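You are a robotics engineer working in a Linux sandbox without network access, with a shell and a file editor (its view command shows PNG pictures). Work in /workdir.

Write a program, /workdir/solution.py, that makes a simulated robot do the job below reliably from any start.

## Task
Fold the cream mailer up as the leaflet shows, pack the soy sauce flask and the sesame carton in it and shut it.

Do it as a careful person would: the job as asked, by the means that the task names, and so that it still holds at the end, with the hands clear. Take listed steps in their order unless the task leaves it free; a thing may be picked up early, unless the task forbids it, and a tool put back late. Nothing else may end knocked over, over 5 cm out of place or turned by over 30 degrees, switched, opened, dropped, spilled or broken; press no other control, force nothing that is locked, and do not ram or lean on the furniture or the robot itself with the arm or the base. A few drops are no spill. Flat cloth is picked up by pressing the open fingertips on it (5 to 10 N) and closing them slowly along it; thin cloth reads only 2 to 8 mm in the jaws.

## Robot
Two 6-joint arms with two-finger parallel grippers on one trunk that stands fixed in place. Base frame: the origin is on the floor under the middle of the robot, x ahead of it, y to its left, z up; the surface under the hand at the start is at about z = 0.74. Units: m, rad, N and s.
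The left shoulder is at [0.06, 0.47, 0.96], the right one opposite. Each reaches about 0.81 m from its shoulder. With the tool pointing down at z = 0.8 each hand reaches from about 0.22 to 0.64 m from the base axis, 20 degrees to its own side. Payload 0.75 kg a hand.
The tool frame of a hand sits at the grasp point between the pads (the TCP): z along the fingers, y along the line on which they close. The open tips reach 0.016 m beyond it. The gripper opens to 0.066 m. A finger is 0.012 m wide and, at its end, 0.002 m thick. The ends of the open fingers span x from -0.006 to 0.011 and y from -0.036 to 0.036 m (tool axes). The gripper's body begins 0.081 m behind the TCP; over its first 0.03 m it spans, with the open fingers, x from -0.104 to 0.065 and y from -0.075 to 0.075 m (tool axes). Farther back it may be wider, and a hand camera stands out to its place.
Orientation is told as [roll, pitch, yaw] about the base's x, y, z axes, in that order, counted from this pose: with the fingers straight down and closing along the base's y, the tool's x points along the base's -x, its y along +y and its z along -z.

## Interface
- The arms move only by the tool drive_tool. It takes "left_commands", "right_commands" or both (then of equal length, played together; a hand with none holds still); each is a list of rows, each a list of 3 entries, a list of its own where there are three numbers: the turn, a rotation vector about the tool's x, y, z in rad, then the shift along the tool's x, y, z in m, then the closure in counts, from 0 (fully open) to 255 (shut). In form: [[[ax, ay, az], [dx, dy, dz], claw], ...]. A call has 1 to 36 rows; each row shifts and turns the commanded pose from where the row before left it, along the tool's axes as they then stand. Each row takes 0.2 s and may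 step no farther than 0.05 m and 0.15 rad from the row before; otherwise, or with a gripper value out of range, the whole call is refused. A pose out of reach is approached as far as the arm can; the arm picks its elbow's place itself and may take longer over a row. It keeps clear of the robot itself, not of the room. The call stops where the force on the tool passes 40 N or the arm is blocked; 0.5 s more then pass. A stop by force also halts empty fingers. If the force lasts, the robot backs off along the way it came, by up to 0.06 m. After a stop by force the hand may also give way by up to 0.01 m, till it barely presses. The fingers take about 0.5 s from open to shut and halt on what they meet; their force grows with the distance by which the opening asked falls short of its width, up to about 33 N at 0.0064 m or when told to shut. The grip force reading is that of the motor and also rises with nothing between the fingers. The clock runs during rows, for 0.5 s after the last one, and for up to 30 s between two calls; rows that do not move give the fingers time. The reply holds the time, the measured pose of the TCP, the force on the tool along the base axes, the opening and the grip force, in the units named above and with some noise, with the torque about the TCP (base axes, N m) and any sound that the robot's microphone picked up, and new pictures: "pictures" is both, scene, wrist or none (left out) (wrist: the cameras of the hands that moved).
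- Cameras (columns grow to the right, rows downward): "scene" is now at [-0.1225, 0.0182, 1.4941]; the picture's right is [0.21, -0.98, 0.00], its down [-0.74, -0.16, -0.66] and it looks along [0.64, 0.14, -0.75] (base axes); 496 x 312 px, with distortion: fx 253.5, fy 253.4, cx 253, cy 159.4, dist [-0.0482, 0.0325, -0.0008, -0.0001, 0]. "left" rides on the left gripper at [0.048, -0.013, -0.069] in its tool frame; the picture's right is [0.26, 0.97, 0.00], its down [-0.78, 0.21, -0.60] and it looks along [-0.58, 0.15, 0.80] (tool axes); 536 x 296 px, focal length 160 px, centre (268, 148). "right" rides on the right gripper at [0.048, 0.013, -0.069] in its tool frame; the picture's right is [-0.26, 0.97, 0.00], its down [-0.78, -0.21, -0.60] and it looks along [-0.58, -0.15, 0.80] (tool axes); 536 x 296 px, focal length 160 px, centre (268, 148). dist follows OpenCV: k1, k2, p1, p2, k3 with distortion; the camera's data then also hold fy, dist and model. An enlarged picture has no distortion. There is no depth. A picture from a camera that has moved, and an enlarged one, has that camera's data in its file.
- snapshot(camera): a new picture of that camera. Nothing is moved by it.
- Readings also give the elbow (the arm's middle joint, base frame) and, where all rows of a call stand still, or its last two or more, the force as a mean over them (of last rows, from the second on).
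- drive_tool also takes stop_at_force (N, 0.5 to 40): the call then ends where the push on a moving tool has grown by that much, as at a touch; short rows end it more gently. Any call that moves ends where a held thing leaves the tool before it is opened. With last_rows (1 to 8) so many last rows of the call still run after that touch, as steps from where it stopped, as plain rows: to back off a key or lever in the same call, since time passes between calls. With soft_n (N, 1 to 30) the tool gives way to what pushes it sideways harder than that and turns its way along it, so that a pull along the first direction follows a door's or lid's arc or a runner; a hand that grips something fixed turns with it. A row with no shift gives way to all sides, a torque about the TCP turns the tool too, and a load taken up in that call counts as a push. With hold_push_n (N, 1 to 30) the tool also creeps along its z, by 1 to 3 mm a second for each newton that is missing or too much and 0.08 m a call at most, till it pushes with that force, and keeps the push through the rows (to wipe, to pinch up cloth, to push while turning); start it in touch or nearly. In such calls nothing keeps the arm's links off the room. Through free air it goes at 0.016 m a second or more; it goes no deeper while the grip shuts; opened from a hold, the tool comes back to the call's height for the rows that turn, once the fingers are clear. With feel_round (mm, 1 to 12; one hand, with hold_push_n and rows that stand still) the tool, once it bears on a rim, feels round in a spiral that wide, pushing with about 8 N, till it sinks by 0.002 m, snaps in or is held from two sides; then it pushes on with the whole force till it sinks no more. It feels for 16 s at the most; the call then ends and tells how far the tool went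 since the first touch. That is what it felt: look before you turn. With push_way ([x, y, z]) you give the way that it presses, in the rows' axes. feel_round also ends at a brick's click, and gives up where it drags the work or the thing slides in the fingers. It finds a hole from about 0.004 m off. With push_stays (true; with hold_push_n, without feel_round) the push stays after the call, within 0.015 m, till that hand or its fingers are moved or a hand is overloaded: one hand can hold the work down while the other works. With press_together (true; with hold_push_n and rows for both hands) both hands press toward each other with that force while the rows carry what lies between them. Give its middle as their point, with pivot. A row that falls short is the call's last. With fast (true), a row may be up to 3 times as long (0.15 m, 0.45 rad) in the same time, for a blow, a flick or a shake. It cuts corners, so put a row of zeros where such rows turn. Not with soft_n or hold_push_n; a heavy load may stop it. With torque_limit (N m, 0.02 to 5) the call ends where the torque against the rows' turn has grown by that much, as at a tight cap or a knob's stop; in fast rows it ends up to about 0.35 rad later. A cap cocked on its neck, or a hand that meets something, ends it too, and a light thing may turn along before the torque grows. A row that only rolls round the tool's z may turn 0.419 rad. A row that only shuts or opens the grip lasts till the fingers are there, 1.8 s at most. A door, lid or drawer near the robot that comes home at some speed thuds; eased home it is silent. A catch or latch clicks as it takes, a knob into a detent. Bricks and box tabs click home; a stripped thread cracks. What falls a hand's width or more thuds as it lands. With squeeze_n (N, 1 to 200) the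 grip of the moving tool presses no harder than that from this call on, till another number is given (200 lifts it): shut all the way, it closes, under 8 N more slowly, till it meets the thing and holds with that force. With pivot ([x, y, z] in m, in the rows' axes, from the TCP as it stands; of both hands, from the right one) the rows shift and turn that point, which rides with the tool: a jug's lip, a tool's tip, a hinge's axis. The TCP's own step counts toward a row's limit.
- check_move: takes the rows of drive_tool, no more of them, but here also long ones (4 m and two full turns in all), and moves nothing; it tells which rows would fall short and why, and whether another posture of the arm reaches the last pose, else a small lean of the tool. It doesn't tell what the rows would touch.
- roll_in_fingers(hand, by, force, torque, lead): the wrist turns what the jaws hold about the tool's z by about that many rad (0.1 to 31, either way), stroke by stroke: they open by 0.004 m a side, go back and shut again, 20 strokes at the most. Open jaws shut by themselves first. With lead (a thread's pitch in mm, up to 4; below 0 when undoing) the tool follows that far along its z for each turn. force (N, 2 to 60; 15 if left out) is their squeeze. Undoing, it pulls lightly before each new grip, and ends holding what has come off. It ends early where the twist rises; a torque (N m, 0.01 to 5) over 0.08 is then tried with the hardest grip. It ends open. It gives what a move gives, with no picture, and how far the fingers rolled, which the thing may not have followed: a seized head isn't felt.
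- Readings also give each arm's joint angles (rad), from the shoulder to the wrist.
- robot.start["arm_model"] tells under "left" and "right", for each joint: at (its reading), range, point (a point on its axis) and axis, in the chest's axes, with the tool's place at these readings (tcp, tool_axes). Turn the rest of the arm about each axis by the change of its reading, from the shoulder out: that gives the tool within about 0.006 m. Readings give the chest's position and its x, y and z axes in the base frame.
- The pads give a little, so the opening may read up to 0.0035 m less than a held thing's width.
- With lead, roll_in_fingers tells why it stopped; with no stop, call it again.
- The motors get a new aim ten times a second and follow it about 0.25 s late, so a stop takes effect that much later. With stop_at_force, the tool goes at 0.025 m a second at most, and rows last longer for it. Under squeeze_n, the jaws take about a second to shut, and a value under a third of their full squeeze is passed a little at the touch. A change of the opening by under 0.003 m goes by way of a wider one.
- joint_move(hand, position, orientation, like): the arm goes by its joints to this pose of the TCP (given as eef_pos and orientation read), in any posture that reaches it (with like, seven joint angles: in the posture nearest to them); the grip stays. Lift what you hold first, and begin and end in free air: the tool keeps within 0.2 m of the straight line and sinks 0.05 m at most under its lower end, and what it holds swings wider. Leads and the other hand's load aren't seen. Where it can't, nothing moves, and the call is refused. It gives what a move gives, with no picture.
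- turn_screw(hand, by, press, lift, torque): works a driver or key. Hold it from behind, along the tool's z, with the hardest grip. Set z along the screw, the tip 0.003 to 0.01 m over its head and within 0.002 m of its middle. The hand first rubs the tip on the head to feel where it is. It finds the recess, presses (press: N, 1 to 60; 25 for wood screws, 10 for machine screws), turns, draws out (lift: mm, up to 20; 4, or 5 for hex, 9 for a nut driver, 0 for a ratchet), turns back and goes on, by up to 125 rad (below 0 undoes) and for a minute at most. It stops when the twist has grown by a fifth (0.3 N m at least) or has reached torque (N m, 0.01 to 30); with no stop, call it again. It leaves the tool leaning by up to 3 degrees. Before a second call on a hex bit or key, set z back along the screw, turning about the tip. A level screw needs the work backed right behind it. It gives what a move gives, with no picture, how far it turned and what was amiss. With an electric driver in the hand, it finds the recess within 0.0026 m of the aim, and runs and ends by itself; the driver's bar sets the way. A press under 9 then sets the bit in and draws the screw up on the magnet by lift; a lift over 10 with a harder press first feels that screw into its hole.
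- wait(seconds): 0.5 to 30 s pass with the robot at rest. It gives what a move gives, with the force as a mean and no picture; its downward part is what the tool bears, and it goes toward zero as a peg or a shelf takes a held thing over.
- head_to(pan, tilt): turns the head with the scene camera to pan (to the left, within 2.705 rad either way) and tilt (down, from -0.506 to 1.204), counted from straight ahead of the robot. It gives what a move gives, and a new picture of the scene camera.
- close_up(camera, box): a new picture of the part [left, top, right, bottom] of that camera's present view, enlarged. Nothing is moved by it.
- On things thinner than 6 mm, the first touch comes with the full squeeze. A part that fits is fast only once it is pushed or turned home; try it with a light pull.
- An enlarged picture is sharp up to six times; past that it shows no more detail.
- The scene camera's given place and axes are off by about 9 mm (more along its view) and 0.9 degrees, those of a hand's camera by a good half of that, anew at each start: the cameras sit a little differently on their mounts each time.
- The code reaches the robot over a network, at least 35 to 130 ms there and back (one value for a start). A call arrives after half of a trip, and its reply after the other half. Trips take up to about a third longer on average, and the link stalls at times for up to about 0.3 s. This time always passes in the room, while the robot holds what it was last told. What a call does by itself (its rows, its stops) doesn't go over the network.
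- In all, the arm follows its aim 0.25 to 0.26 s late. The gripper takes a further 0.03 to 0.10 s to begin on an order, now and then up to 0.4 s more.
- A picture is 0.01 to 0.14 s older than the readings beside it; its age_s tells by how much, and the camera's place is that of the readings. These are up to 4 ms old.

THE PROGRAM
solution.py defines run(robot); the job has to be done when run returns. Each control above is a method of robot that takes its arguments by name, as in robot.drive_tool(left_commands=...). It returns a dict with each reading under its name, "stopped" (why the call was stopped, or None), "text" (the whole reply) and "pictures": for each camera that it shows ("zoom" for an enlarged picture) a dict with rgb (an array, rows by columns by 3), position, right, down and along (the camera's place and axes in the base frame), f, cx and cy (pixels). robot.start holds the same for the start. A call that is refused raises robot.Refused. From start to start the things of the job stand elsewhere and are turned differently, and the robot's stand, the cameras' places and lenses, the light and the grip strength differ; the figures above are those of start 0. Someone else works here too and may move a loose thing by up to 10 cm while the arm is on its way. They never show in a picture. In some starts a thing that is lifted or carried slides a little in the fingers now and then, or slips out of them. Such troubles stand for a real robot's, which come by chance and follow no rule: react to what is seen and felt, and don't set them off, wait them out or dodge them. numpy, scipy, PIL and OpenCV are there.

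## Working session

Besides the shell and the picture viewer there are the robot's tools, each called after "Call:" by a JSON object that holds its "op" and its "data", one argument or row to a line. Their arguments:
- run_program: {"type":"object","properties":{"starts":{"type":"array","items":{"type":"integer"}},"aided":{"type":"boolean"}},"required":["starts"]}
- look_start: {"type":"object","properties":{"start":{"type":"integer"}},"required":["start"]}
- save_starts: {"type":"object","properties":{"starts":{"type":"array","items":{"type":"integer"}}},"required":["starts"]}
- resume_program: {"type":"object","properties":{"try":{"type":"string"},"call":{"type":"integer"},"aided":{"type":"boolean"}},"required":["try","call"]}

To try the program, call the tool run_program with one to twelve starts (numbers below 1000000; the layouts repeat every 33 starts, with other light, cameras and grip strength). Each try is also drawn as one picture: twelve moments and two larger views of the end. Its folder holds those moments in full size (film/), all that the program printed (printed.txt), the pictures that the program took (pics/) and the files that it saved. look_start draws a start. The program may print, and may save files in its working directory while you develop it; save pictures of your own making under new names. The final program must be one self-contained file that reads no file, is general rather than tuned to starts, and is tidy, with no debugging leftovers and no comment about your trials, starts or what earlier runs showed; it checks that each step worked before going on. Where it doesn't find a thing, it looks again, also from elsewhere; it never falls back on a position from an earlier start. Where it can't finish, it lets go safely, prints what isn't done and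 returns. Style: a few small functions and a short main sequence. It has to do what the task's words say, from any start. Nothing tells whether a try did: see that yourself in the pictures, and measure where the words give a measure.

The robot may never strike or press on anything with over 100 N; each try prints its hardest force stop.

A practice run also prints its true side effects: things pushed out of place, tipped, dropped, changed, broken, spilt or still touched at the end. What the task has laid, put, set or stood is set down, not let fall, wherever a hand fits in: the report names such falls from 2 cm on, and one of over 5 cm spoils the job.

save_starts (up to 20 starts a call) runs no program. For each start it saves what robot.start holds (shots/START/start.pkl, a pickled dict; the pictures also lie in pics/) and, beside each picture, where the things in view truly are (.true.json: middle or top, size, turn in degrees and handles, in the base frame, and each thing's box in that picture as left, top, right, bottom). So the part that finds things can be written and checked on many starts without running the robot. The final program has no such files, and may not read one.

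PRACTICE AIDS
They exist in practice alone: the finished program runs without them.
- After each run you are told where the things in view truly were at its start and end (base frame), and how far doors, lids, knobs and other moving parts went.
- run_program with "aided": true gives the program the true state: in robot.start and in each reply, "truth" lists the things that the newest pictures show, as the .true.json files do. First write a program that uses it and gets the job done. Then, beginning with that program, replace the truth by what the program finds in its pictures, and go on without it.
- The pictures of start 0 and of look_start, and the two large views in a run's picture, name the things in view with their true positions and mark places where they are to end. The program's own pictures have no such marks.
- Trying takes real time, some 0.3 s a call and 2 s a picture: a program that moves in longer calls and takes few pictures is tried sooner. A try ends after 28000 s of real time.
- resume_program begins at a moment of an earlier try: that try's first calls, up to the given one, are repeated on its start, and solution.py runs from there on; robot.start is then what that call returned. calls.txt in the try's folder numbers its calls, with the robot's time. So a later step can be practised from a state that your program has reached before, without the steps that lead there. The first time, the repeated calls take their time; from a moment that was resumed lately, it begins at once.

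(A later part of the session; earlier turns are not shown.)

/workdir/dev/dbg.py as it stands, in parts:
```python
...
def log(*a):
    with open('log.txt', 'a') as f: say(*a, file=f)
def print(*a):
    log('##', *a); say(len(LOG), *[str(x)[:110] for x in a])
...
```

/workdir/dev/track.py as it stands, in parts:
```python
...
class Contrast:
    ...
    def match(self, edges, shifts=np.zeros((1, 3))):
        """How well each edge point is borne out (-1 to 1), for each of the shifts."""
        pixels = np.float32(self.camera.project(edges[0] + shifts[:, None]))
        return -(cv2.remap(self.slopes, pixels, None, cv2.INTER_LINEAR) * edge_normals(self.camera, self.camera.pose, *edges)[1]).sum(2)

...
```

Call:
{"op": "run_program", "data": {
  "starts": [20,23,24,25,53,56,57,58],
  "aided": true
}}

```text
start 20: the program ran to its end; ended at 697 s after 437 calls; force stops 1, the hardest at 40 N; side effects: none; picture: runs/085_start20/film.png
truly, at the start (base frame, m): cream mailer middle [0.279, 0.213, 0.741], turned -93.0 degrees; soy sauce flask middle [0.358, -0.148, 0.759], turned -108.0 degrees; cream mailer inside top [0.283, 0.212, 0.743], turned -93.0 degrees; sesame carton middle [0.33, -0.23, 0.758], turned -115.0 degrees; cream mailer back wall middle [0.372, 0.208, 0.741], turned to -0.0 degrees (shut 90.0, open 0.0); cream mailer left back ear middle [0.377, 0.329, 0.741], turned to 0.0 degrees (shut 90.0, open 0.0); cream mailer lid middle [0.463, 0.203, 0.741], turned to -0.0 degrees (shut 90.0, open 0.0); cream mailer left lid wing middle [0.469, 0.314, 0.741], turned to 0.0 degrees (shut 90.0, open 0.0); cream mailer left outer wall middle [0.287, 0.344, 0.741], turned to -0.0 degrees (shut 90.0, open 0.0); cream mailer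 left wall top middle [0.289, 0.381, 0.741], turned to 0.0 degrees (shut 90.0, open 0.0); cream mailer right back ear middle [0.364, 0.087, 0.741], turned to 0.0 degrees (shut 90.0, open 0.0); cream mailer tuck flap middle [0.55, 0.198, 0.741], turned to 0.0 degrees (shut 90.0, open 0.0); cream mailer right lid wing middle [0.457, 0.091, 0.741], turned to 0.0 degrees (shut 90.0, open 0.0); cream mailer left inner wall middle [0.291, 0.417, 0.741], turned to 0.0 degrees (shut 90.0, open 0.0); cream mailer right inner wall middle [0.268, 0.008, 0.741], turned to 0.0 degrees (shut 90.0, open 0.0); cream mailer right wall top middle [0.27, 0.044, 0.741], turned to 0.0 degrees (shut 90.0, open 0.0)
truly, at the end (base frame, m): cream mailer middle [0.355, 0.117, 0.741], turned -75.0 degrees; soy sauce flask middle [0.359, 0.117, 0.754], turned -165.0 degrees; cream mailer inside top [0.359, 0.118, 0.743], turned -75.0 degrees; sesame carton middle [0.361, 0.117, 0.775], turned -164.0 degrees; cream mailer left wall top middle [0.331, 0.209, 0.809], turned to 88.7 degrees (shut 90.0, open 0.0); cream mailer left outer wall middle [0.33, 0.212, 0.775], turned to 89.6 degrees (shut 90.0, open 0.0); cream mailer left inner wall middle [0.332, 0.205, 0.776], turned to 90.7 degrees (shut 90.0, open 0.0); cream mailer left lid wing middle [0.335, 0.196, 0.782], turned to 101.2 degrees (shut 90.0, open 0.0); cream mailer left front ear middle [0.296, 0.199, 0.776], turned to 89.5 degrees (shut 90.0, open 0.0); yellow board middle [0.341, -0.187, 0.744], turned -111.0 degrees; cream mailer lid middle [0.356, 0.117, 0.806], turned to 91.2 degrees (shut 90.0, open 0.0); cream mailer back wall middle [0.412, 0.132, 0.775], turned to 91.1 degrees (shut 90.0, open 0.0); cream mailer tuck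 flap middle [0.301, 0.102, 0.774], turned to 88.3 degrees (shut 90.0, open 0.0); cream mailer front wall middle [0.295, 0.101, 0.775], turned to 84.4 degrees (shut 90.0, open 0.0); teal t-shirt middle [0.637, -0.285, 0.781]
truly, parts that move: cream mailer back wall turns from 90 (shut) to 0 (open) degrees: -0 at the start, -0 to 147 on the way, 91.1 at the end; cream mailer left back ear turns from 90 (shut) to 0 (open) degrees: 0 at the start, -24.8 to 153.6 on the way, 89.5 at the end; cream mailer lid turns from 90 (shut) to 0 (open) degrees: -0 at the start, -2.7 to 91.2 on the way, 91.2 at the end; cream mailer left lid wing turns from 90 (shut) to 0 (open) degrees: 0 at the start, -23.1 to 172 on the way, 101.2 at the end; cream mailer left outer wall turns from 90 (shut) to 0 (open) degrees: -0 at the start, -0 to 90.4 on the way, 89.6 at the end; cream mailer left wall top turns from 90 (shut) to 0 (open) degrees: 0 at the start, -0.1 to 98.4 on the way, 88.7 at the end; cream mailer right back ear turns from 90 (shut) to 0 (open) degrees: 0 at the start, -25.8 to 143.5 on the way, 89.5 at the end; cream mailer tuck flap turns from 90 (shut) to 0 (open) degrees: 0 at the start, -10.5 to 126.7 on the way, 88.3 at the end
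3 calibrate: a move was stopped: stopped (right hand): the arm was blocked (hand on the robot's body); the comma
5 calibrate: a move was stopped: stopped (right hand): the arm was blocked (hand on the robot's body); the comma
7 calibrate: it found no way there; nothing moved
41 roll_left_side: a move was stopped: stopped in row 5 (left hand): the force on the tool passed its limit at 40

start 23: the program ran to its end; ended at 578 s after 322 calls; force stops 0; side effects: none; picture: runs/085_start23/film.png
truly, at the start (base frame, m): cream mailer middle [0.34, 0.068, 0.741], turned -108.0 degrees; soy sauce flask middle [0.443, -0.348, 0.759], turned 145.0 degrees; cream mailer inside top [0.344, 0.067, 0.743], turned -108.0 degrees; sesame carton middle [0.373, -0.297, 0.758], turned 138.0 degrees; yellow board middle [0.411, -0.32, 0.744], turned 142.0 degrees; cream mailer front wall middle [0.252, 0.096, 0.741], turned to 0.0 degrees (shut 90.0, open 0.0); cream mailer right front ear middle [0.216, -0.019, 0.741], turned to -0.0 degrees (shut 90.0, open 0.0); cream mailer right outer wall middle [0.299, -0.058, 0.741], turned to -0.0 degrees (shut 90.0, open 0.0); cream mailer right wall top middle [0.288, -0.093, 0.741], turned to 0.0 degrees (shut 90.0, open 0.0); cream mailer back wall middle [0.428, 0.039, 0.741], turned to -0.0 degrees (shut 90.0, open 0.0); cream mailer right back ear middle [0.389, -0.076, 0.741], turned to 0.0 degrees (shut 90.0, open 0.0); cream mailer right inner wall middle [0.277, -0.127, 0.741], turned to 0.0 degrees (shut 90.0, open 0.0); cream mailer right lid wing middle [0.48, -0.095, 0.741], turned to 0.0 degrees (shut 90.0, open 0.0); cream mailer left front ear middle [0.291, 0.211, 0.741], turned to -0.0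 degrees (shut 90.0, open 0.0); cream mailer left outer wall middle [0.381, 0.194, 0.741], turned to -0.0 degrees (shut 90.0, open 0.0); cream mailer left back ear middle [0.464, 0.155, 0.741], turned to 0.0 degrees (shut 90.0, open 0.0)
truly, at the end (base frame, m): cream mailer middle [0.348, 0.113, 0.741], turned -78.0 degrees; soy sauce flask middle [0.351, 0.112, 0.754], turned 11.0 degrees; sesame carton middle [0.353, 0.115, 0.775], turned 12.0 degrees; yellow board middle [0.411, -0.32, 0.744], turned 142.0 degrees; cream mailer left wall top middle [0.329, 0.206, 0.809], turned to 82.9 degrees (shut 90.0, open 0.0); cream mailer left outer wall middle [0.328, 0.21, 0.775], turned to 89.6 degrees (shut 90.0, open 0.0); cream mailer left back ear middle [0.36, 0.213, 0.773], turned to 89.5 degrees (shut 90.0, open 0.0); cream mailer left inner wall middle [0.329, 0.203, 0.776], turned to 96.5 degrees (shut 90.0, open 0.0); cream mailer left lid wing middle [0.332, 0.194, 0.782], turned to 101.3 degrees (shut 90.0, open 0.0); cream mailer lid middle [0.348, 0.113, 0.806], turned to 91.2 degrees (shut 90.0, open 0.0); cream mailer back wall middle [0.405, 0.125, 0.775], turned to 91.1 degrees (shut 90.0, open 0.0); cream mailer tuck flap middle [0.293, 0.102, 0.774], turned to 88.4 degrees (shut 90.0, open 0.0); cream mailer front wall middle [0.288, 0.101, 0.775], turned to 85.8 degrees (shut 90.0, open 0.0)
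truly, parts that move: cream mailer front wall turns from 90 (shut) to 0 (open) degrees: 0 at the start, 0 to 146.3 on the way, 85.8 at the end; cream mailer right front ear turns from 90 (shut) to 0 (open) degrees: -0 at the start, -23.2 to 147.4 on the way, 89.5 at the end; cream mailer right outer wall turns from 90 (shut) to 0 (open) degrees: -0 at the start, -0.2 to 90.4 on the way, 89.6 at the end; cream mailer right wall top turns from 90 (shut) to 0 (open) degrees: 0 at the start, -0.5 to 98.7 on the way, 93.6 at the end; cream mailer back wall turns from 90 (shut) to 0 (open) degrees: -0 at the start, -0 to 146.4 on the way, 91.1 at the end; cream mailer right back ear turns from 90 (shut) to 0 (open) degrees: 0 at the start, -24.1 to 143.5 on the way, 89.5 at the end; cream mailer right inner wall turns from 90 (shut) to 0 (open) degrees: 0 at the start, 0 to 109.2 on the way, 85.8 at the end; cream mailer right lid wing turns from 90 (shut) to 0 (open) degrees: 0 at the start, 0 to 172 on the way, 103.2 at the end

start 24: the program ran to its end; ended at 580 s after 328 calls; force stops 0; side effects: none; picture: runs/085_start24/film.png
truly, at the start (base frame, m): cream mailer middle [0.394, 0.137, 0.741], turned -62.0 degrees; soy sauce flask middle [0.517, -0.246, 0.759], turned -119.0 degrees; cream mailer inside top [0.398, 0.139, 0.743], turned -62.0 degrees; sesame carton middle [0.474, -0.321, 0.758], turned -126.0 degrees; cream mailer front wall middle [0.313, 0.094, 0.741], turned to 0.0 degrees (shut 90.0, open 0.0); cream mailer back wall middle [0.476, 0.181, 0.741], turned to -0.0 degrees (shut 90.0, open 0.0); cream mailer right outer wall middle [0.456, 0.02, 0.741], turned to -0.0 degrees (shut 90.0, open 0.0); cream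 mailer left outer wall middle [0.332, 0.254, 0.741], turned to -0.0 degrees (shut 90.0, open 0.0); cream mailer right front ear middle [0.371, -0.013, 0.741], turned to -0.0 degrees (shut 90.0, open 0.0); cream mailer left front ear middle [0.257, 0.201, 0.741], turned to -0.0 degrees (shut 90.0, open 0.0); cream mailer right back ear middle [0.532, 0.073, 0.741], turned to 0.0 degrees (shut 90.0, open 0.0); cream mailer left back ear middle [0.418, 0.287, 0.741], turned to 0.0 degrees (shut 90.0, open 0.0); cream mailer right wall top middle [0.474, -0.012, 0.741], turned to 0.0 degrees (shut 90.0, open 0.0); cream mailer left wall top middle [0.315, 0.286, 0.741], turned to 0.0 degrees (shut 90.0, open 0.0); cream mailer lid middle [0.556, 0.223, 0.741], turned to -0.0 degrees (shut 90.0, open 0.0); cream mailer right inner wall middle [0.491, -0.044, 0.741], turned to 0.0 degrees (shut 90.0, open 0.0)
truly, at the end (base frame, m): cream mailer middle [0.345, 0.124, 0.741], turned -75.0 degrees; soy sauce flask middle [0.345, 0.126, 0.754], turned 15.0 degrees; sesame carton middle [0.348, 0.125, 0.775], turned 16.0 degrees; cream mailer left wall top middle [0.32, 0.216, 0.809], turned to 83.2 degrees (shut 90.0, open 0.0); cream mailer left outer wall middle [0.319, 0.22, 0.775], turned to 89.6 degrees (shut 90.0, open 0.0); cream mailer left inner wall middle [0.321, 0.213, 0.776], turned to 96.1 degrees (shut 90.0, open 0.0); cream mailer left lid wing middle [0.324, 0.204, 0.782], turned to 101.3 degrees (shut 90.0, open 0.0); cream mailer left front ear middle [0.286, 0.207, 0.776], turned to 89.5 degrees (shut 90.0, open 0.0); yellow board middle [0.493, -0.281, 0.744], turned -122.0 degrees; cream mailer lid middle [0.345, 0.125, 0.806], turned to 91.2 degrees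 (shut 90.0, open 0.0); cream mailer back wall middle [0.401, 0.139, 0.775], turned to 91.1 degrees (shut 90.0, open 0.0); cream mailer tuck flap middle [0.29, 0.11, 0.774], turned to 88.3 degrees (shut 90.0, open 0.0); cream mailer front wall middle [0.285, 0.109, 0.775], turned to 84.5 degrees (shut 90.0, open 0.0)
truly, parts that move: cream mailer front wall turns from 90 (shut) to 0 (open) degrees: 0 at the start, -0.3 to 146.4 on the way, 84.5 at the end; cream mailer back wall turns from 90 (shut) to 0 (open) degrees: -0 at the start, -0 to 146.2 on the way, 91.1 at the end; cream mailer right outer wall turns from 90 (shut) to 0 (open) degrees: -0 at the start, -0.1 to 90.4 on the way, 89.6 at the end; cream mailer left outer wall turns from 90 (shut) to 0 (open) degrees: -0 at the start, -0 to 90.3 on the way, 89.6 at the end; cream mailer right front ear turns from 90 (shut) to 0 (open) degrees: -0 at the start, -23.5 to 145.2 on the way, 89.5 at the end; cream mailer left front ear turns from 90 (shut) to 0 (open) degrees: -0 at the start, -21.8 to 166.2 on the way, 89.5 at the end; cream mailer right back ear turns from 90 (shut) to 0 (open) degrees: 0 at the start, -23.7 to 142.5 on the way, 89.5 at the end; cream mailer left back ear turns from 90 (shut) to 0 (open) degrees: 0 at the start, -23 to 152.6 on the way, 89.5 at the end

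start 25: the program ran to its end; ended at 558 s after 317 calls; force stops 0; side effects: none; picture: runs/085_start25/film.png
truly, at the start (base frame, m): cream mailer middle [0.308, 0.206, 0.741], turned -54.0 degrees; soy sauce flask middle [0.345, -0.216, 0.759], turned 8.0 degrees; cream mailer inside top [0.311, 0.208, 0.743], turned -54.0 degrees; sesame carton middle [0.432, -0.205, 0.758], turned 1.0 degrees; cream mailer front wall middle [0.233, 0.152, 0.741], turned to 0.0 degrees (shut 90.0, open 0.0); yellow board middle [0.388, -0.214, 0.744], turned 5.0 degrees; cream mailer right outer wall middle [0.385, 0.098, 0.741], turned to -0.0 degrees (shut 90.0, open 0.0); cream mailer right front ear middle [0.305, 0.054, 0.741], turned to -0.0 degrees (shut 90.0, open 0.0); cream mailer back wall middle [0.383, 0.26, 0.741], turned to -0.0 degrees (shut 90.0, open 0.0); cream mailer right wall top middle [0.406, 0.069, 0.741], turned to 0.0 degrees (shut 90.0, open 0.0); cream mailer right back ear middle [0.453, 0.16, 0.741], turned to 0.0 degrees (shut 90.0, open 0.0); cream mailer right inner wall middle [0.428, 0.039, 0.741], turned to 0.0 degrees (shut 90.0, open 0.0); cream mailer left outer wall middle [0.231, 0.313, 0.741], turned to -0.0 degrees (shut 90.0, open 0.0); cream mailer left back ear middle [0.311, 0.357, 0.741], turned to 0.0 degrees (shut 90.0, open 0.0); cream mailer lid middle [0.457, 0.313, 0.741], turned to -0.0 degrees (shut 90.0, open 0.0); cream mailer right lid wing middle [0.522, 0.222, 0.741], turned to 0.0 degrees (shut 90.0, open 0.0)
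truly, at the end (base frame, m): cream mailer middle [0.344, 0.124, 0.741], turned -77.0 degrees; soy sauce flask middle [0.346, 0.123, 0.754], turned -166.0 degrees; cream mailer inside top [0.348, 0.125, 0.743], turned -77.0 degrees; sesame carton middle [0.349, 0.125, 0.775], turned 11.0 degrees; cream mailer left wall top middle [0.323, 0.217, 0.809], turned to 84.0 degrees (shut 90.0, open 0.0); cream mailer left outer wall middle [0.322, 0.22, 0.775], turned to 89.6 degrees (shut 90.0, open 0.0); cream mailer left inner wall middle [0.324, 0.213, 0.776], turned to 95.3 degrees (shut 90.0, open 0.0); cream mailer left front ear middle [0.288, 0.208, 0.776], turned to 89.8 degrees (shut 90.0, open 0.0); cream mailer left lid wing middle [0.327, 0.204, 0.782], turned to 101.2 degrees (shut 90.0, open 0.0); yellow board middle [0.388, -0.214, 0.744], turned 5.0 degrees; cream mailer lid middle [0.344, 0.124, 0.806], turned to 91.2 degrees (shut 90.0, open 0.0); cream mailer back wall middle [0.401, 0.137, 0.775], turned to 91.1 degrees (shut 90.0, open 0.0); cream mailer tuck flap middle [0.289, 0.111, 0.774], turned to 88.3 degrees (shut 90.0, open 0.0); cream mailer front wall middle [0.284, 0.11, 0.775], turned to 84.3 degrees (shut 90.0, open 0.0); teal t-shirt middle [0.637, -0.335, 0.781]
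truly, parts that move: cream mailer front wall turns from 90 (shut) to 0 (open) degrees: 0 at the start, 0 to 145.2 on the way, 84.3 at the end; cream mailer right outer wall turns from 90 (shut) to 0 (open) degrees: -0 at the start, -0.4 to 90.4 on the way, 89.6 at the end; cream mailer right front ear turns from 90 (shut) to 0 (open) degrees: -0 at the start, -20.1 to 149.3 on the way, 89.5 at the end; cream mailer back wall turns from 90 (shut) to 0 (open) degrees: -0 at the start, -0 to 145.1 on the way, 91.1 at the end; cream mailer right wall top turns from 90 (shut) to 0 (open) degrees: 0 at the start, -0.6 to 96.7 on the way, 90.2 at the end; cream mailer right back ear turns from 90 (shut) to 0 (open) degrees: 0 at the start, -20.7 to 135.2 on the way, 89.5 at the end; cream mailer right inner wall turns from 90 (shut) to 0 (open) degrees: 0 at the start, 0 to 109.5 on the way, 89.1 at the end; cream mailer left outer wall turns from 90 (shut) to 0 (open) degrees: -0 at the start, -0 to 90.3 on the way, 89.6 at the end

start 53: the program ran to its end; ended at 620 s after 378 calls; force stops 1, the hardest at 40 N; side effects: none; picture: runs/085_start53/film.png
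truly, at the start (base frame, m): cream mailer middle [0.279, 0.213, 0.741], turned -93.0 degrees; soy sauce flask middle [0.358, -0.148, 0.759], turned -108.0 degrees; cream mailer inside top [0.283, 0.212, 0.743], turned -93.0 degrees; sesame carton middle [0.33, -0.23, 0.758], turned -115.0 degrees; cream mailer left lid wing middle [0.469, 0.315, 0.741], turned to 0.0 degrees (shut 90.0, open 0.0); cream mailer left back ear middle [0.377, 0.329, 0.741], turned to 0.0 degrees (shut 90.0, open 0.0); cream mailer lid middle [0.463, 0.203, 0.741], turned to -0.0 degrees (shut 90.0, open 0.0); yellow board middle [0.341, -0.187, 0.744], turned -111.0 degrees; cream mailer back wall middle [0.372, 0.208, 0.741], turned to -0.0 degrees (shut 90.0, open 0.0); cream mailer right inner wall middle [0.268, 0.008, 0.741], turned to 0.0 degrees (shut 90.0, open 0.0); cream mailer tuck flap middle [0.55, 0.198, 0.741], turned to 0.0 degrees (shut 90.0, open 0.0); cream mailer right wall top middle [0.27, 0.044, 0.741], turned to 0.0 degrees (shut 90.0, open 0.0); cream mailer left outer wall middle [0.286, 0.344, 0.741], turned to -0.0 degrees (shut 90.0, open 0.0); cream mailer right back ear middle [0.364, 0.087, 0.741], turned to 0.0 degrees (shut 90.0, open 0.0); cream mailer left wall top middle [0.288, 0.381, 0.741], turned to 0.0 degrees (shut 90.0, open 0.0); cream mailer right outer wall middle [0.272, 0.081, 0.741], turned to -0.0 degrees (shut 90.0, open 0.0)
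truly, at the end (base frame, m): cream mailer middle [0.362, 0.125, 0.741], turned -75.0 degrees; soy sauce flask middle [0.366, 0.123, 0.754], turned -165.0 degrees; cream mailer inside top [0.366, 0.126, 0.743], turned -75.0 degrees; sesame carton middle [0.37, 0.124, 0.775], turned -163.0 degrees; cream mailer left wall top middle [0.337, 0.216, 0.809], turned to 84.2 degrees (shut 90.0, open 0.0); cream mailer left outer wall middle [0.336, 0.219, 0.775], turned to 89.6 degrees (shut 90.0, open 0.0); cream mailer left inner wall middle [0.338, 0.213, 0.776], turned to 95.2 degrees (shut 90.0, open 0.0); cream mailer left lid wing middle [0.341, 0.204, 0.782], turned to 101.1 degrees (shut 90.0, open 0.0); cream mailer left front ear middle [0.303, 0.207, 0.776], turned to 89.5 degrees (shut 90.0, open 0.0); yellow board middle [0.341, -0.187, 0.744], turned -111.0 degrees; cream mailer lid middle [0.363, 0.125, 0.806], turned to 91.2 degrees (shut 90.0, open 0.0); cream mailer back wall middle [0.419, 0.14, 0.775], turned to 91.1 degrees (shut 90.0, open 0.0); cream mailer tuck flap middle [0.308, 0.109, 0.774], turned to 88.3 degrees (shut 90.0, open 0.0); cream mailer front wall middle [0.303, 0.108, 0.775], turned to 85.2 degrees (shut 90.0, open 0.0); teal t-shirt middle [0.637, -0.285, 0.781]; washing tub middle [0.645, -0.29, 0.775], turned 0.0 degrees
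truly, parts that move: cream mailer left lid wing turns from 90 (shut) to 0 (open) degrees: 0 at the start, -16.2 to 172 on the way, 101.1 at the end; cream mailer left back ear turns from 90 (shut) to 0 (open) degrees: 0 at the start, -24.7 to 152.3 on the way, 89.5 at the end; cream mailer lid turns from 90 (shut) to 0 (open) degrees: -0 at the start, -2.3 to 91.2 on the way, 91.2 at the end; cream mailer back wall turns from 90 (shut) to 0 (open) degrees: -0 at the start, -0 to 146.8 on the way, 91.1 at the end; cream mailer right inner wall turns from 90 (shut) to 0 (open) degrees: 0 at the start, -0.3 to 98.8 on the way, 85.5 at the end; cream mailer tuck flap turns from 90 (shut) to 0 (open) degrees: 0 at the start, -10.7 to 116.8 on the way, 88.3 at the end; cream mailer right wall top turns from 90 (shut) to 0 (open) degrees: 0 at the start, -0.6 to 98.5 on the way, 93.8 at the end; cream mailer left outer wall turns from 90 (shut) to 0 (open) degrees: -0 at the start, -0 to 90.4 on the way, 89.6 at the end
3 calibrate: a move was stopped: stopped (right hand): the arm was blocked (hand on the robot's body); the comma
6 calibrate: a move was stopped: stopped (right hand): the arm was blocked (hand on the robot's body); the comma
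9 calibrate: it found no way there; nothing moved
15 raise_wall: a move was stopped: stopped in row 5 (left hand): the force on the tool passed its limit at 40 N (

start 56: the program ran to its end; ended at 574 s after 326 calls; force stops 0; side effects: none; picture: runs/085_start56/film.png
truly, at the start (base frame, m): cream mailer middle [0.34, 0.068, 0.741], turned -108.0 degrees; soy sauce flask middle [0.443, -0.348, 0.759], turned 145.0 degrees; cream mailer inside top [0.344, 0.067, 0.743], turned -108.0 degrees; sesame carton middle [0.373, -0.297, 0.758], turned 138.0 degrees; cream mailer back wall middle [0.428, 0.039, 0.741], turned to -0.0 degrees (shut 90.0, open 0.0); cream mailer front wall middle [0.252, 0.096, 0.741], turned to 0.0 degrees (shut 90.0, open 0.0); cream mailer right outer wall middle [0.299, -0.058, 0.741], turned to -0.0 degrees (shut 90.0, open 0.0); cream mailer left outer wall middle [0.381, 0.194, 0.741], turned to -0.0 degrees (shut 90.0, open 0.0); cream mailer right back ear middle [0.389, -0.076, 0.741], turned to 0.0 degrees (shut 90.0, open 0.0); cream mailer left back ear middle [0.464, 0.155, 0.741], turned to 0.0 degrees (shut 90.0, open 0.0); cream mailer right front ear middle [0.216, -0.019, 0.741], turned to -0.0 degrees (shut 90.0, open 0.0); cream mailer left front ear middle [0.291, 0.211, 0.741], turned to -0.0 degrees (shut 90.0, open 0.0); cream mailer right wall top middle [0.288, -0.093, 0.741], turned to 0.0 degrees (shut 90.0, open 0.0); cream mailer left wall top middle [0.392, 0.229, 0.741], turned to 0.0 degrees (shut 90.0, open 0.0); cream mailer lid middle [0.515, 0.011, 0.741], turned to -0.0 degrees (shut 90.0, open 0.0); cream mailer right inner wall middle [0.277, -0.127, 0.741], turned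 to 0.0 degrees (shut 90.0, open 0.0)
truly, at the end (base frame, m): cream mailer middle [0.35, 0.111, 0.741], turned -75.0 degrees; soy sauce flask middle [0.353, 0.112, 0.754], turned 12.0 degrees; sesame carton middle [0.358, 0.109, 0.775], turned 15.0 degrees; yellow board middle [0.411, -0.32, 0.744], turned 142.0 degrees; cream mailer left wall top middle [0.325, 0.203, 0.809], turned to 80.5 degrees (shut 90.0, open 0.0); cream mailer left outer wall middle [0.325, 0.206, 0.775], turned to 89.7 degrees (shut 90.0, open 0.0); cream mailer left back ear middle [0.356, 0.211, 0.773], turned to 89.5 degrees (shut 90.0, open 0.0); cream mailer left inner wall middle [0.326, 0.2, 0.777], turned to 98.8 degrees (shut 90.0, open 0.0); cream mailer left lid wing middle [0.33, 0.191, 0.782], turned to 101.1 degrees (shut 90.0, open 0.0); cream mailer left front ear middle [0.291, 0.194, 0.776], turned to 89.5 degrees (shut 90.0, open 0.0); cream mailer lid middle [0.35, 0.111, 0.806], turned to 91.2 degrees (shut 90.0, open 0.0); cream mailer back wall middle [0.406, 0.126, 0.775], turned to 91.1 degrees (shut 90.0, open 0.0); cream mailer tuck flap middle [0.295, 0.097, 0.774], turned to 88.3 degrees (shut 90.0, open 0.0); cream mailer front wall middle [0.29, 0.095, 0.775], turned to 84.7 degrees (shut 90.0, open 0.0); teal t-shirt middle [0.687, -0.435, 0.781]
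truly, parts that move: cream mailer back wall turns from 90 (shut) to 0 (open) degrees: -0 at the start, -0 to 145.7 on the way, 91.1 at the end; cream mailer front wall turns from 90 (shut) to 0 (open) degrees: 0 at the start, 0 to 145.8 on the way, 84.7 at the end; cream mailer right outer wall turns from 90 (shut) to 0 (open) degrees: -0 at the start, -0 to 90.4 on the way, 89.6 at the end; cream mailer left outer wall turns from 90 (shut) to 0 (open) degrees: -0 at the start, -0 to 90.3 on the way, 89.7 at the end; cream mailer right back ear turns from 90 (shut) to 0 (open) degrees: 0 at the start, -22.3 to 148 on the way, 89.5 at the end; cream mailer left back ear turns from 90 (shut) to 0 (open) degrees: 0 at the start, -21.5 to 153.2 on the way, 89.5 at the end; cream mailer right front ear turns from 90 (shut) to 0 (open) degrees: -0 at the start, -21.9 to 147.5 on the way, 89.5 at the end; cream mailer left front ear turns from 90 (shut) to 0 (open) degrees: -0 at the start, -21.1 to 155 on the way, 89.5 at the end

start 57: the program ran to its end; ended at 587 s after 346 calls; force stops 0; side effects: none; picture: runs/085_start57/film.png
truly, at the start (base frame, m): cream mailer middle [0.394, 0.137, 0.741], turned -62.0 degrees; soy sauce flask middle [0.517, -0.246, 0.759], turned -119.0 degrees; cream mailer inside top [0.398, 0.139, 0.743], turned -62.0 degrees; sesame carton middle [0.474, -0.321, 0.758], turned -126.0 degrees; cream mailer front wall middle [0.313, 0.094, 0.741], turned to 0.0 degrees (shut 90.0, open 0.0); yellow board middle [0.493, -0.281, 0.744], turned -122.0 degrees; cream mailer right front ear middle [0.371, -0.013, 0.741], turned to -0.0 degrees (shut 90.0, open 0.0); cream mailer left front ear middle [0.257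, 0.201, 0.741], turned to -0.0 degrees (shut 90.0, open 0.0); cream mailer right outer wall middle [0.456, 0.02, 0.741], turned to -0.0 degrees (shut 90.0, open 0.0); cream mailer left outer wall middle [0.332, 0.254, 0.741], turned to -0.0 degrees (shut 90.0, open 0.0); cream mailer back wall middle [0.476, 0.181, 0.741], turned to -0.0 degrees (shut 90.0, open 0.0); cream mailer right wall top middle [0.474, -0.012, 0.741], turned to 0.0 degrees (shut 90.0, open 0.0); cream mailer left wall top middle [0.315, 0.286, 0.741], turned to 0.0 degrees (shut 90.0, open 0.0); cream mailer right back ear middle [0.532, 0.073, 0.741], turned to 0.0 degrees (shut 90.0, open 0.0); cream mailer right inner wall middle [0.491, -0.044, 0.741], turned to 0.0 degrees (shut 90.0, open 0.0); cream mailer left back ear middle [0.418, 0.287, 0.741], turned to 0.0 degrees (shut 90.0, open 0.0)
truly, at the end (base frame, m): cream mailer middle [0.35, 0.13, 0.741], turned -74.0 degrees; soy sauce flask middle [0.35, 0.133, 0.754], turned 17.0 degrees; sesame carton middle [0.353, 0.132, 0.775], turned 18.0 degrees; cream mailer left wall top middle [0.323, 0.222, 0.809], turned to 83.4 degrees (shut 90.0, open 0.0); cream mailer left outer wall middle [0.322, 0.225, 0.775], turned to 89.6 degrees (shut 90.0, open 0.0); cream mailer left inner wall middle [0.324, 0.218, 0.776], turned to 95.9 degrees (shut 90.0, open 0.0); cream mailer left lid wing middle [0.328, 0.209, 0.782], turned to 101.2 degrees (shut 90.0, open 0.0); cream mailer left front ear middle [0.289, 0.211, 0.776], turned to 89.5 degrees (shut 90.0, open 0.0); yellow board middle [0.493, -0.281, 0.744], turned -122.0 degrees; cream mailer lid middle [0.35, 0.13, 0.806], turned to 91.2 degrees (shut 90.0, open 0.0); cream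 mailer back wall middle [0.406, 0.146, 0.775], turned to 91.1 degrees (shut 90.0, open 0.0); cream mailer tuck flap middle [0.296, 0.114, 0.774], turned to 88.3 degrees (shut 90.0, open 0.0); cream mailer front wall middle [0.29, 0.113, 0.775], turned to 84.4 degrees (shut 90.0, open 0.0)
truly, parts that move: cream mailer front wall turns from 90 (shut) to 0 (open) degrees: 0 at the start, 0 to 146.9 on the way, 84.4 at the end; cream mailer right front ear turns from 90 (shut) to 0 (open) degrees: -0 at the start, -24.8 to 146.3 on the way, 89.5 at the end; cream mailer left front ear turns from 90 (shut) to 0 (open) degrees: -0 at the start, -23 to 163.1 on the way, 89.5 at the end; cream mailer right outer wall turns from 90 (shut) to 0 (open) degrees: -0 at the start, -0.1 to 90.4 on the way, 89.6 at the end; cream mailer left outer wall turns from 90 (shut) to 0 (open) degrees: -0 at the start, -0 to 90.3 on the way, 89.6 at the end; cream mailer back wall turns from 90 (shut) to 0 (open) degrees: -0 at the start, -0 to 146.4 on the way, 91.1 at the end; cream mailer right wall top turns from 90 (shut) to 0 (open) degrees: 0 at the start, -0.5 to 90.4 on the way, 89.3 at the end; cream mailer left wall top turns from 90 (shut) to 0 (open) degrees: 0 at the start, -0.3 to 98.6 on the way, 83.4 at the end
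54 pack: the soy sauce flask slipped

start 58: the program ran to its end; ended at 506 s after 318 calls; force stops 0; side effects: none; picture: runs/085_start58/film.png
truly, at the start (base frame, m): cream mailer middle [0.308, 0.206, 0.741], turned -54.0 degrees; soy sauce flask middle [0.345, -0.216, 0.759], turned 8.0 degrees; cream mailer inside top [0.311, 0.208, 0.743], turned -54.0 degrees; sesame carton middle [0.432, -0.205, 0.758], turned 1.0 degrees; cream mailer back wall middle [0.383, 0.26, 0.741], turned to -0.0 degrees (shut 90.0, open 0.0); cream mailer lid middle [0.457, 0.313, 0.741], turned to -0.0 degrees (shut 90.0, open 0.0); cream mailer right lid wing middle [0.522, 0.222, 0.741], turned to 0.0 degrees (shut 90.0, open 0.0); cream mailer right back ear middle [0.453, 0.16, 0.741], turned to 0.0 degrees (shut 90.0, open 0.0); cream mailer left lid wing middle [0.391, 0.404, 0.741], turned to 0.0 degrees (shut 90.0, open 0.0); cream mailer tuck flap middle [0.527, 0.364, 0.741], turned to 0.0 degrees (shut 90.0, open 0.0); cream mailer left back ear middle [0.311, 0.357, 0.741], turned to 0.0 degrees (shut 90.0, open 0.0); yellow board middle [0.388, -0.214, 0.744], turned 5.0 degrees; cream mailer right outer wall middle [0.385, 0.098, 0.741], turned to -0.0 degrees (shut 90.0, open 0.0); cream mailer left outer wall middle [0.231, 0.313, 0.741], turned to -0.0 degrees (shut 90.0, open 0.0); cream mailer right wall top middle [0.406, 0.069, 0.741], turned to 0.0 degrees (shut 90.0, open 0.0); cream mailer right front ear middle [0.305, 0.054, 0.741], turned to -0.0 degrees (shut 90.0, open 0.0)
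truly, at the end (base frame, m): cream mailer middle [0.354, 0.112, 0.741], turned -78.0 degrees; soy sauce flask middle [0.353, 0.114, 0.754], turned -167.0 degrees; cream mailer inside top [0.358, 0.113, 0.743], turned -78.0 degrees; sesame carton middle [0.458, -0.203, 0.774], turned -172.0 degrees; cream mailer left lid wing middle [0.398, 0.237, 0.866], turned to 0.2 degrees (shut 90.0, open 0.0); cream mailer left wall top middle [0.333, 0.205, 0.809], turned to 81.3 degrees (shut 90.0, open 0.0); cream mailer left outer wall middle [0.333, 0.209, 0.775], turned to 89.6 degrees (shut 90.0, open 0.0); cream mailer left inner wall middle [0.334, 0.202, 0.777], turned to 98.0 degrees (shut 90.0, open 0.0); cream mailer left front ear middle [0.298, 0.197, 0.776], turned to 89.5 degrees (shut 90.0, open 0.0); cream mailer tuck flap middle [0.432, 0.129, 0.952], turned to -1.2 degrees (shut 90.0, open 0.0); yellow board middle [0.391, -0.213, 0.744], turned 5.0 degrees; cream mailer lid middle [0.422, 0.127, 0.865], turned to -0.9 degrees (shut 90.0, open 0.0); cream mailer back wall middle [0.414, 0.126, 0.775], turned to 85.2 degrees (shut 90.0, open 0.0); cream mailer front wall middle [0.293, 0.099, 0.775], turned to 84.2 degrees (shut 90.0, open 0.0); teal t-shirt middle [0.637, -0.335, 0.781]; washing tub middle [0.645, -0.34, 0.775], turned 0.0 degrees
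truly, parts that move: cream mailer back wall turns from 90 (shut) to 0 (open) degrees: -0 at the start, -0 to 145.6 on the way, 85.2 at the end; cream mailer lid turns from 90 (shut) to 0 (open) degrees: -0 at the start, -2 to 0.5 on the way, -0.9 at the end; cream mailer right lid wing turns from 90 (shut) to 0 (open) degrees: 0 at the start, 0 to 0.3 on the way, 0.2 at the end; cream mailer right back ear turns from 90 (shut) to 0 (open) degrees: 0 at the start, -22.1 to 138.4 on the way, 89.5 at the end; cream mailer left lid wing turns from 90 (shut) to 0 (open) degrees: 0 at the start, 0 to 0.3 on the way, 0.2 at the end; cream mailer tuck flap turns from 90 (shut) to 0 (open) degrees: 0 at the start, -9.7 to 0 on the way, -1.2 at the end; cream mailer left back ear turns from 90 (shut) to 0 (open) degrees: 0 at the start, -21.7 to 151.1 on the way, 89.5 at the end; cream mailer right outer wall turns from 90 (shut) to 0 (open) degrees: -0 at the start, -0.6 to 90.2 on the way, 89.6 at the end
75 pack: the sesame carton is not in the jaws
82 pack: the sesame carton is not in the jaws
89 pack: the sesame carton is not in the jaws
96 pack: the sesame carton is not in the jaws
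103 pack: the sesame carton is not in the jaws
104 Not done: packing the carton, shutting the mailer (the sesame carton is not in the jaws).
```

```bash
cd /workdir; cat p.sh; W=170 ./p.sh runs/085_start58 48 84; cat v.py
```

```text
#!/bin/bash
r=${1:-$(ls -td runs/* | head -1)}
cut -c1-${W:-200} $r/log.txt | sed -E -e 's/  +/ /g' -e 's/\[ /[/g' -e 's/heard: //' | sed -n "${2:-1},${3:-\$}p"
37 latch:1250 293s d=2,0,-0.2 t0 | L-20,97,9 w12.1 R-1,-192,7 w66.0 
38 LOOK raise_right_side:1328 298s d=0,-0,0.1 t0 | L-36,96,91 w30.1 fit 0.83 ro?0 
39 take_wall:1297 300s d=0,-0,0.1 t0 | L-33,94,101 w34.3 
40 LOOK take_wall:1297 300s d=0,-0,0.2 t0 | L-33,94,101 w34.3 fit 0.82 
41 take_wall:1298 303s d=1,-2,-0.3 t0 | L-14,94,23 w8.6 
42 LOOK take_wall:1301 303s d=-1,-1,-0.4 t0 | L-15,96,23 w8.6 fit 0.82 
43 fold_right_ears:1313 307s d=-20,-72,27.1 t1 | L-77,5,129 w8.6 
44 LOOK fold_right_ears:1315 307s d=-1,-0,-0.1 t1 | L-16,95,24 w8.6 fit 0.77 
45 LOOK fold_right_ears:1319 324s d=-1,-0,-0.2 t1 rbe=81 | L-16,95,24 w8.6 R11,-167,90 w0.0 fit 0.70 rbe?82 
46 LOOK fold_right_ears:1319 340s d=-1,-1,-0.5 t2 rfe=87 | L-15,95,24 w8.6 R-9,-165,94 w0.0 fit 0.73 rfe?88 
47 fold_right_ears:1322 346s d=0,3,0.7 t0 ri=7 rt=8 ro=40 | L-16,98,-83 w8.6 R-21,-177,-31 w3.8 
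 STOP row 15 (right ): the held thing left the tool; the commanded pose is n
48 roll:1272 352s d=-1,-1,-0.9 t0 rt=86 ro=88 ri=60 rbe=89 | L-15,95,23 w8.6 R-24,-88,39 w30.9 
 STOP row 10 (right ): the held thing left the tool; the commanded pose is n
49 latch:1242 356s d=-3,-1,-1.5 t0 ri=109 rt=70 | L-15,95,22 w8.6 R-14,-95,31 w12.6 
50 latch:1245 358s d=-3,-1,-1.6 t0 | L-15,95,22 w8.6 R-16,-94,31 w9.9 
 STOP row 5 (right ): the held thing left the tool; the commanded pose is no
51 latch:1248 361s d=-4,-2,-1.8 t0 ri=101 rt=79 | L-15,94,22 w8.6 R-22,-96,5 w10.4 
52 latch:1250 363s d=-4,-2,-2.0 t0 | L-15,94,22 w8.6 R-22,-97,6 w12.6 
53 latch:1253 364s d=-3,-2,-1.7 t0 | L-15,94,22 w8.6 R-17,-96,26 w11.8 
54 latch:1245 365s d=-3,-2,-1.7 t0 | L-15,94,22 w8.6 R-16,-96,27 w8.6 
55 latch:1248 367s d=-3,-2,-1.4 t0 | L-15,94,22 w8.6 R-14,-96,22 w8.8 click, click
56 latch:1250 368s d=-3,-2,-1.4 t0 | L-15,94,22 w8.6 R-20,-98,7 w12.5 
57 LOOK roll_right_side:1350 372s d=-1,-1,-0.1 t0 | fit 0.91 
58 LOOK bring_box:1355 372s d=-1,-1,-0.1 t0 | fit 0.93 
59 LOOK packed:1421 372s d=-1,-1,-0.1 t0 | fit 0.91 
60 flask find 375s d=-1,-0,-0.2 t0 | 0.58 err 5,-2,-1 z0.748 t0 
61 flask find 375s d=-1,-0,-0.2 t0 | 0.63 err 5,-2,-1 z0.748 t0 
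62 flask lies_at 381s d=-1,-1,-0.1 t0 | 0.63 err 1,-4,-1 z0.748 t0 
63 LOOK put:1410 385s d=-1,-1,-0.1 t0 | fit 0.91 
64 put:1410 393s d=-1,-0,-0.1 t0 | R-17,3,102 w49.5 
65 LOOK put:1411 393s d=-0,-0,0.1 t0 | R-16,4,102 w49.5 fit 0.87 
66 put:1413 395s d=-0,-0,0.1 t0 | R1,4,23 w49.5 
67 put:1415 396s d=-0,-0,0.1 t0 | R2,6,25 w60.5 
68 put:1416 399s d=-0,-0,0.1 t0 | R-17,-146,103 w60.5 
69 LOOK packed:1421 399s d=-1,-0,-0.2 t0 | R-19,-147,103 w60.5 fit 0.93 
70 LOOK bring_box:1355 399s d=-2,-0,-0.2 t0 | R-19,-146,103 w60.5 fit 0.94 
"view log pictures: v.py run [o] idx...  (o = overlay of the model's edges)"
import sys
exec(open('/workdir/dev/tv.py').read())
a=sys.argv[1:]; run=a.pop(0); ov=bool(a and a[0]=='o' and a.pop(0))
LOG=pickle.load(open(run+'/log.pkl','rb')); ims=[]
for i in map(int,a):
    e=LOG[i]; cam=cam_of(e)
    if ov:
        M,ang=e['found'][:2] if 'found' in e else (e['M'],e['angles'])
        ims.append(picture(cam,M,ang,f"{i} {e['label']}",k=1.3 if len(a)>1 else 2))
    else:
        img=cam.rgb[...,::-1].copy(); cv2.putText(img,f"{i} {e['label']}",(3,14),0,0.5,(0,0,255),1); ims.append(img)
H=max(i.shape[0] for i in ims); W=max(i.shape[1] for i in ims)
ims=[np.pad(i,((0,H-i.shape[0]),(0,W-i.shape[1]),(0,0))) for i in ims]
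sheet(ims,3 if len(ims)>4 and not ov else min(2,len(ims)))
```

```bash
cd /workdir; W=170 ./p.sh runs/085_start58 85 110; python3 v.py runs/085_start58 60 62 73 74 75 81
```

```text
71 LOOK packed:1421 399s d=-2,-0,-0.2 t0 | R-19,-146,103 w60.5 fit 0.94 
72 carton find 403s d=-2,-0,-0.3 t0 | 0.69 err 2,-0,0 z0.748 t0 
73 carton find 403s d=-2,-0,-0.3 t0 | 0.70 err 2,-0,0 z0.748 t0 
74 carton lies_at 408s d=-1,-0,-0.2 t0 | 0.30 err 2,-7,-9 z0.748 t0 
## pack: the sesame carton is not in the jaws
75 before let_go 411s d=-1,-0,-0.2 t0 | 
76 LOOK bring_box:1355 422s d=-2,-0,-0.3 t0 | fit 0.93 
77 LOOK packed:1421 422s d=-2,-0,-0.3 t0 | fit 0.92 
78 carton find 424s d=-2,-0,-0.3 t0 | 0.33 err 1,15,-11 z0.748 t90 
79 carton find 424s d=-2,-0,-0.3 t0 | 0.33 err 1,14,-11 z0.748 t90 
80 carton lies_at 428s d=-2,-0,0.0 t0 | 0.26 err 16,2,-7 z0.748 t90 
81 carton lies_at 428s d=-2,-0,0.0 t0 | 0.29 err 1,7,-25 z0.748 t90 
## pack: the sesame carton is not in the jaws
82 before let_go 431s d=-2,-0,0.0 t0 | 
83 LOOK bring_box:1355 443s d=-2,-0,-0.3 t0 | fit 0.92 
84 LOOK packed:1421 443s d=-2,-0,-0.3 t0 | fit 0.92 
85 carton find 445s d=-2,-0,-0.3 t0 | 0.36 err 1,15,168 z0.748 t90 
86 carton find 445s d=-2,-0,-0.3 t0 | 0.35 err 0,14,168 z0.748 t90 
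87 carton lies_at 449s d=-2,-0,0.0 t0 | 0.24 err 15,1,172 z0.748 t90 
88 carton lies_at 449s d=-2,-0,0.0 t0 | 0.31 err -0,10,165 z0.748 t90 
## pack: the sesame carton is not in the jaws
89 before let_go 452s d=-2,-0,0.0 t0 | 
90 LOOK bring_box:1355 464s d=-2,-0,-0.3 t0 | fit 0.92 
91 LOOK packed:1421 464s d=-2,-0,-0.3 t0 | fit 0.91 
92 carton find 466s d=-2,-0,-0.3 t0 | 0.35 err 0,15,-11 z0.748 t90 
93 carton find 466s d=-2,-0,-0.3 t0 | 0.35 err 0,14,-11 z0.748 t90 
```

View /tmp/a.png

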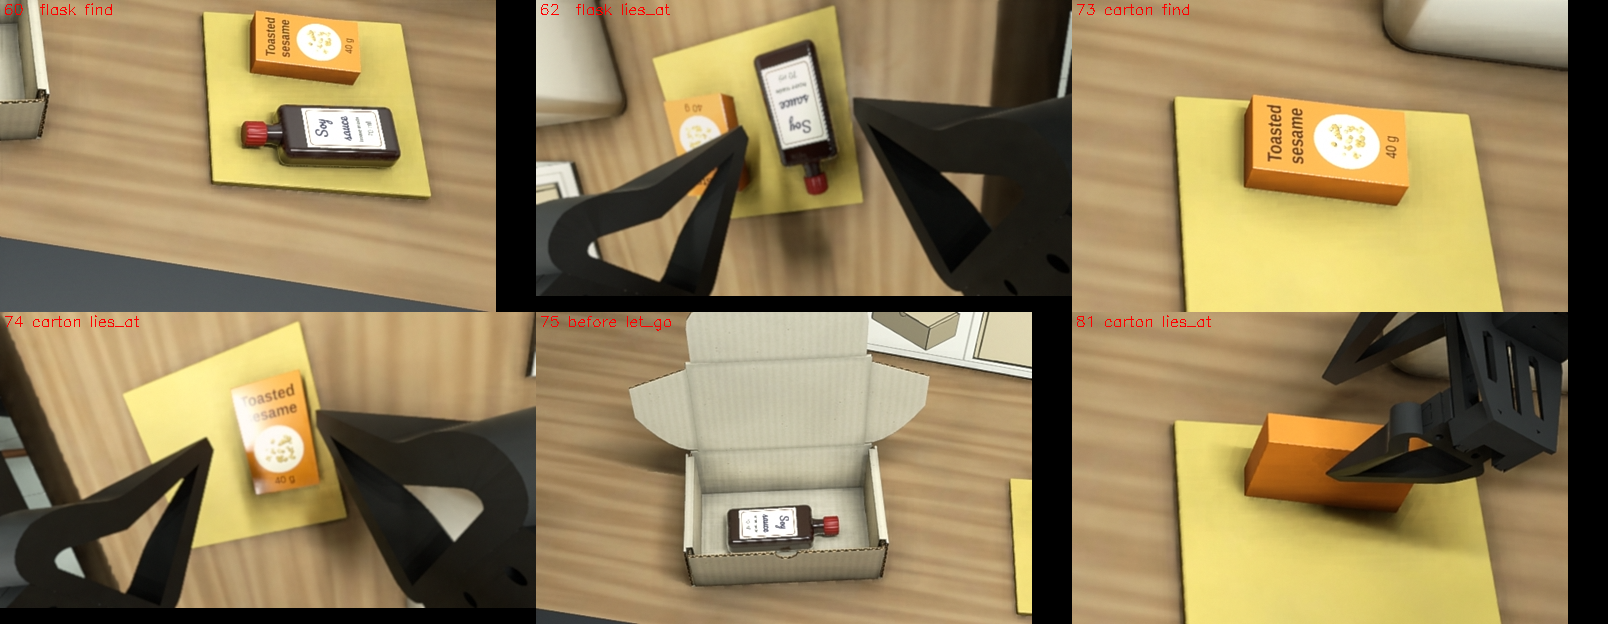

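```bash
cd /workdir; export OMP_NUM_THREADS=1; ls runs/*/log.pkl | wc -l; ls runs/*/log.pkl | sed 's/_start.*//' | uniq -c | tr '\n' ' '; cat dev/tv.py | head -20; cat > /tmp/t4.py <<'E'
import glob,re,numpy as np
rows=[]
for f in sorted(glob.glob('/workdir/runs/0[78]*/log.txt')):
    last=None
    for l in open(f):
        m=re.match(r'(\d+) +(flask|carton) (\w+) .* ([\d.]+) err (-?\d+),(-?\d+),(-?\d+)',l)
        if not m: continue
        if m[3]=='find': last=m
        elif last:
            rows.append((f.split('/')[3],m[1],m[2],float(m[4]),int(m[5])-int(last[5]),int(m[6])-int(last[6]),int(m[7])-int(last[7]))); last=None
for k in ('flask','carton'):
    a=np.array([r[3:] for r in rows if r[2]==k]); print(k,len(a),'score pct',np.percentile(a[:,0],[0,5,25,50]).round(2),'|dy| pct',np.percentile(abs(a[:,2]),[50,75,90,97,100]),'|dh|',np.percentile(abs(a[:,3]),[50,90,97,100]))
for r in rows:
    if abs(r[5])>=5 or r[3]<0.36: print(*r,end=' | ')
E
python3 /tmp/t4.py
```

```text
112
      2 runs/005       1 runs/012       1 runs/013       1 runs/014       1 runs/015       1 runs/016       1 runs/017       1 runs/018       1 runs/019       1 runs/020       1 runs/021       1 runs/022       1 runs/023       1 runs/024       1 runs/025       1 runs/026       1 runs/027       1 runs/028       1 runs/029       1 runs/030       1 runs/031       1 runs/032       1 runs/033       1 runs/034       1 runs/035       1 runs/036       1 runs/037       1 runs/038       1 runs/039       1 runs/040       1 runs/041       1 runs/042       1 runs/043       1 runs/044       1 runs/045       1 runs/046       1 runs/047       1 runs/048       1 runs/049       1 runs/050       1 runs/051       1 runs/052       1 runs/053       1 runs/054       4 runs/055       1 runs/056       6 runs/057       1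 runs/058       2 runs/059       5 runs/060       5 runs/062       8 runs/063       8 runs/065       2 runs/068       4 runs/069       1 runs/070       3 runs/072       3 runs/073       2 runs/074       4 runs/076       8 runs/085 import pickle,os,sys,glob,time
for f in 'head model vision arm calib track'.split(): exec(open('/workdir/dev/'+f+'.py').read())
np.set_printoptions(precision=1,suppress=True,linewidth=200)
PIV = {'cream mailer': (0, 0), 'cream mailer front wall': (-0.059, 0), 'cream mailer back wall': (0.059, 0), 'cream mailer left outer wall': (0, 0.0982), 'cream mailer right outer wall': (0, -0.0982)}
def true_pose(truth):
    th = {t['name']: t for t in truth}
    a = np.array([PIV[n] for n in PIV if n in th]); b = np.array([th[n].get('pivot', th[n]['centre'])[:2] for n in PIV if n in th])
    a0, b0 = a - a.mean(0), b - b.mean(0)
    h = np.arctan2((a0[:, 0] * b0[:, 1] - a0[:, 1] * b0[:, 0]).sum(), (a0 * b0).sum())
    if len(a) < 3: h = np.radians(th['cream mailer']['yaw'] + 90)
    return planar(*(b.mean(0) - rz(h)[:2, :2] @ a.mean(0)), h)
def panel_name(n):
    return n[13:].replace('wall top', 'top').replace(' wall', '').replace('lid wing', 'wing').replace('tuck flap', 'flap')
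def cam_of(e):
    c=Camera.__new__(Camera); c.__dict__.update(e['cam']); return c
def true_angles(e): return {panel_name(t['name']):t['now'] for t in e['truth'] if 'now' in t}
def picture(cam,M,ang,label='',k=2):
    img=cv2.resize(cam.rgb[...,::-1],None,fx=k,fy=k,interpolation=cv2.INTER_CUBIC); o=Outline(cam,M,ang); m=o.at(M,ang)
    px,n=edge_normals(cam,cam.pose,*m); f,_,ok=find_edges(cam,cam.pose,*m,2)
    for p,q,g in zip(px,f,ok):
flask 73 score pct [0.42 0.47 0.51 0.55] |dy| pct [2.  3.  3.8 4.  4. ] |dh| [0. 1. 2. 2.]
carton 70 score pct [0.16 0.22 0.3  0.37] |dy| pct [ 1.5   3.75  7.   12.93 66.  ] |dh| [ 2.  7.  9. 14.]
071_start6 65 carton 0.29 5 -3 -2 | 072_start334 66 carton 0.23 2 0 -12 | 072_start345 59 carton 0.19 -18 -66 0 | 072_start345 65 carton 0.34 0 0 0 | 072_start348 69 carton 0.34 0 1 -1 | 074_start7 64 carton 0.31 -2 -1 1 | 075_start18 130 carton 0.3 1 1 -2 | 076_start435 63 carton 0.28 -1 -2 0 | 076_start479 60 carton 0.33 1 1 -2 | 076_start499 68 carton 0.26 0 1 -6 | 076_start504 114 carton 0.29 -1 4 -2 | 077_start435 88 carton 0.16 -6 -58 0 | 077_start435 95 carton 0.29 -1 0 -2 | 077_start504 126 carton 0.21 10 -5 9 | 078_start504 92 carton 0.21 9 -5 8 | 079_start18 68 carton 0.33 0 1 -2 | 079_start504 81 carton 0.3 -1 5 -2 | 079_start7 65 carton 0.36 -2 -6 0 | 080_start532 67 carton 0.29 2 2 -14 | 080_start534 69 carton 0.32 0 -4 -2 | 080_start537 72 carton 0.28 -2 4 -2 | 080_start539 72 carton 0.3 2 2 3 | 081_start18 72 carton 0.35 -1 0 -2 | 081_start7 65 carton 0.36 -2 -7 0 | 085_start20 104 carton 0.29 0 -3 -8 | 085_start23 68 carton 0.34 1 3 6 | 085_start25 66 carton 0.41 1 -7 -2 | 085_start53 75 carton 0.27 2 0 -2 | 085_start56 68 carton 0.35 0 0 -2 | 085_start58 74 carton 0.3 0 -7 -9 | 085_start58 80 carton 0.26 15 -12 4 | 085_start58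 87 carton 0.24 15 -13 4 | 085_start58 94 carton 0.31 16 -12 2 | 085_start58 101 carton 0.28 14 -12 0 | 
```

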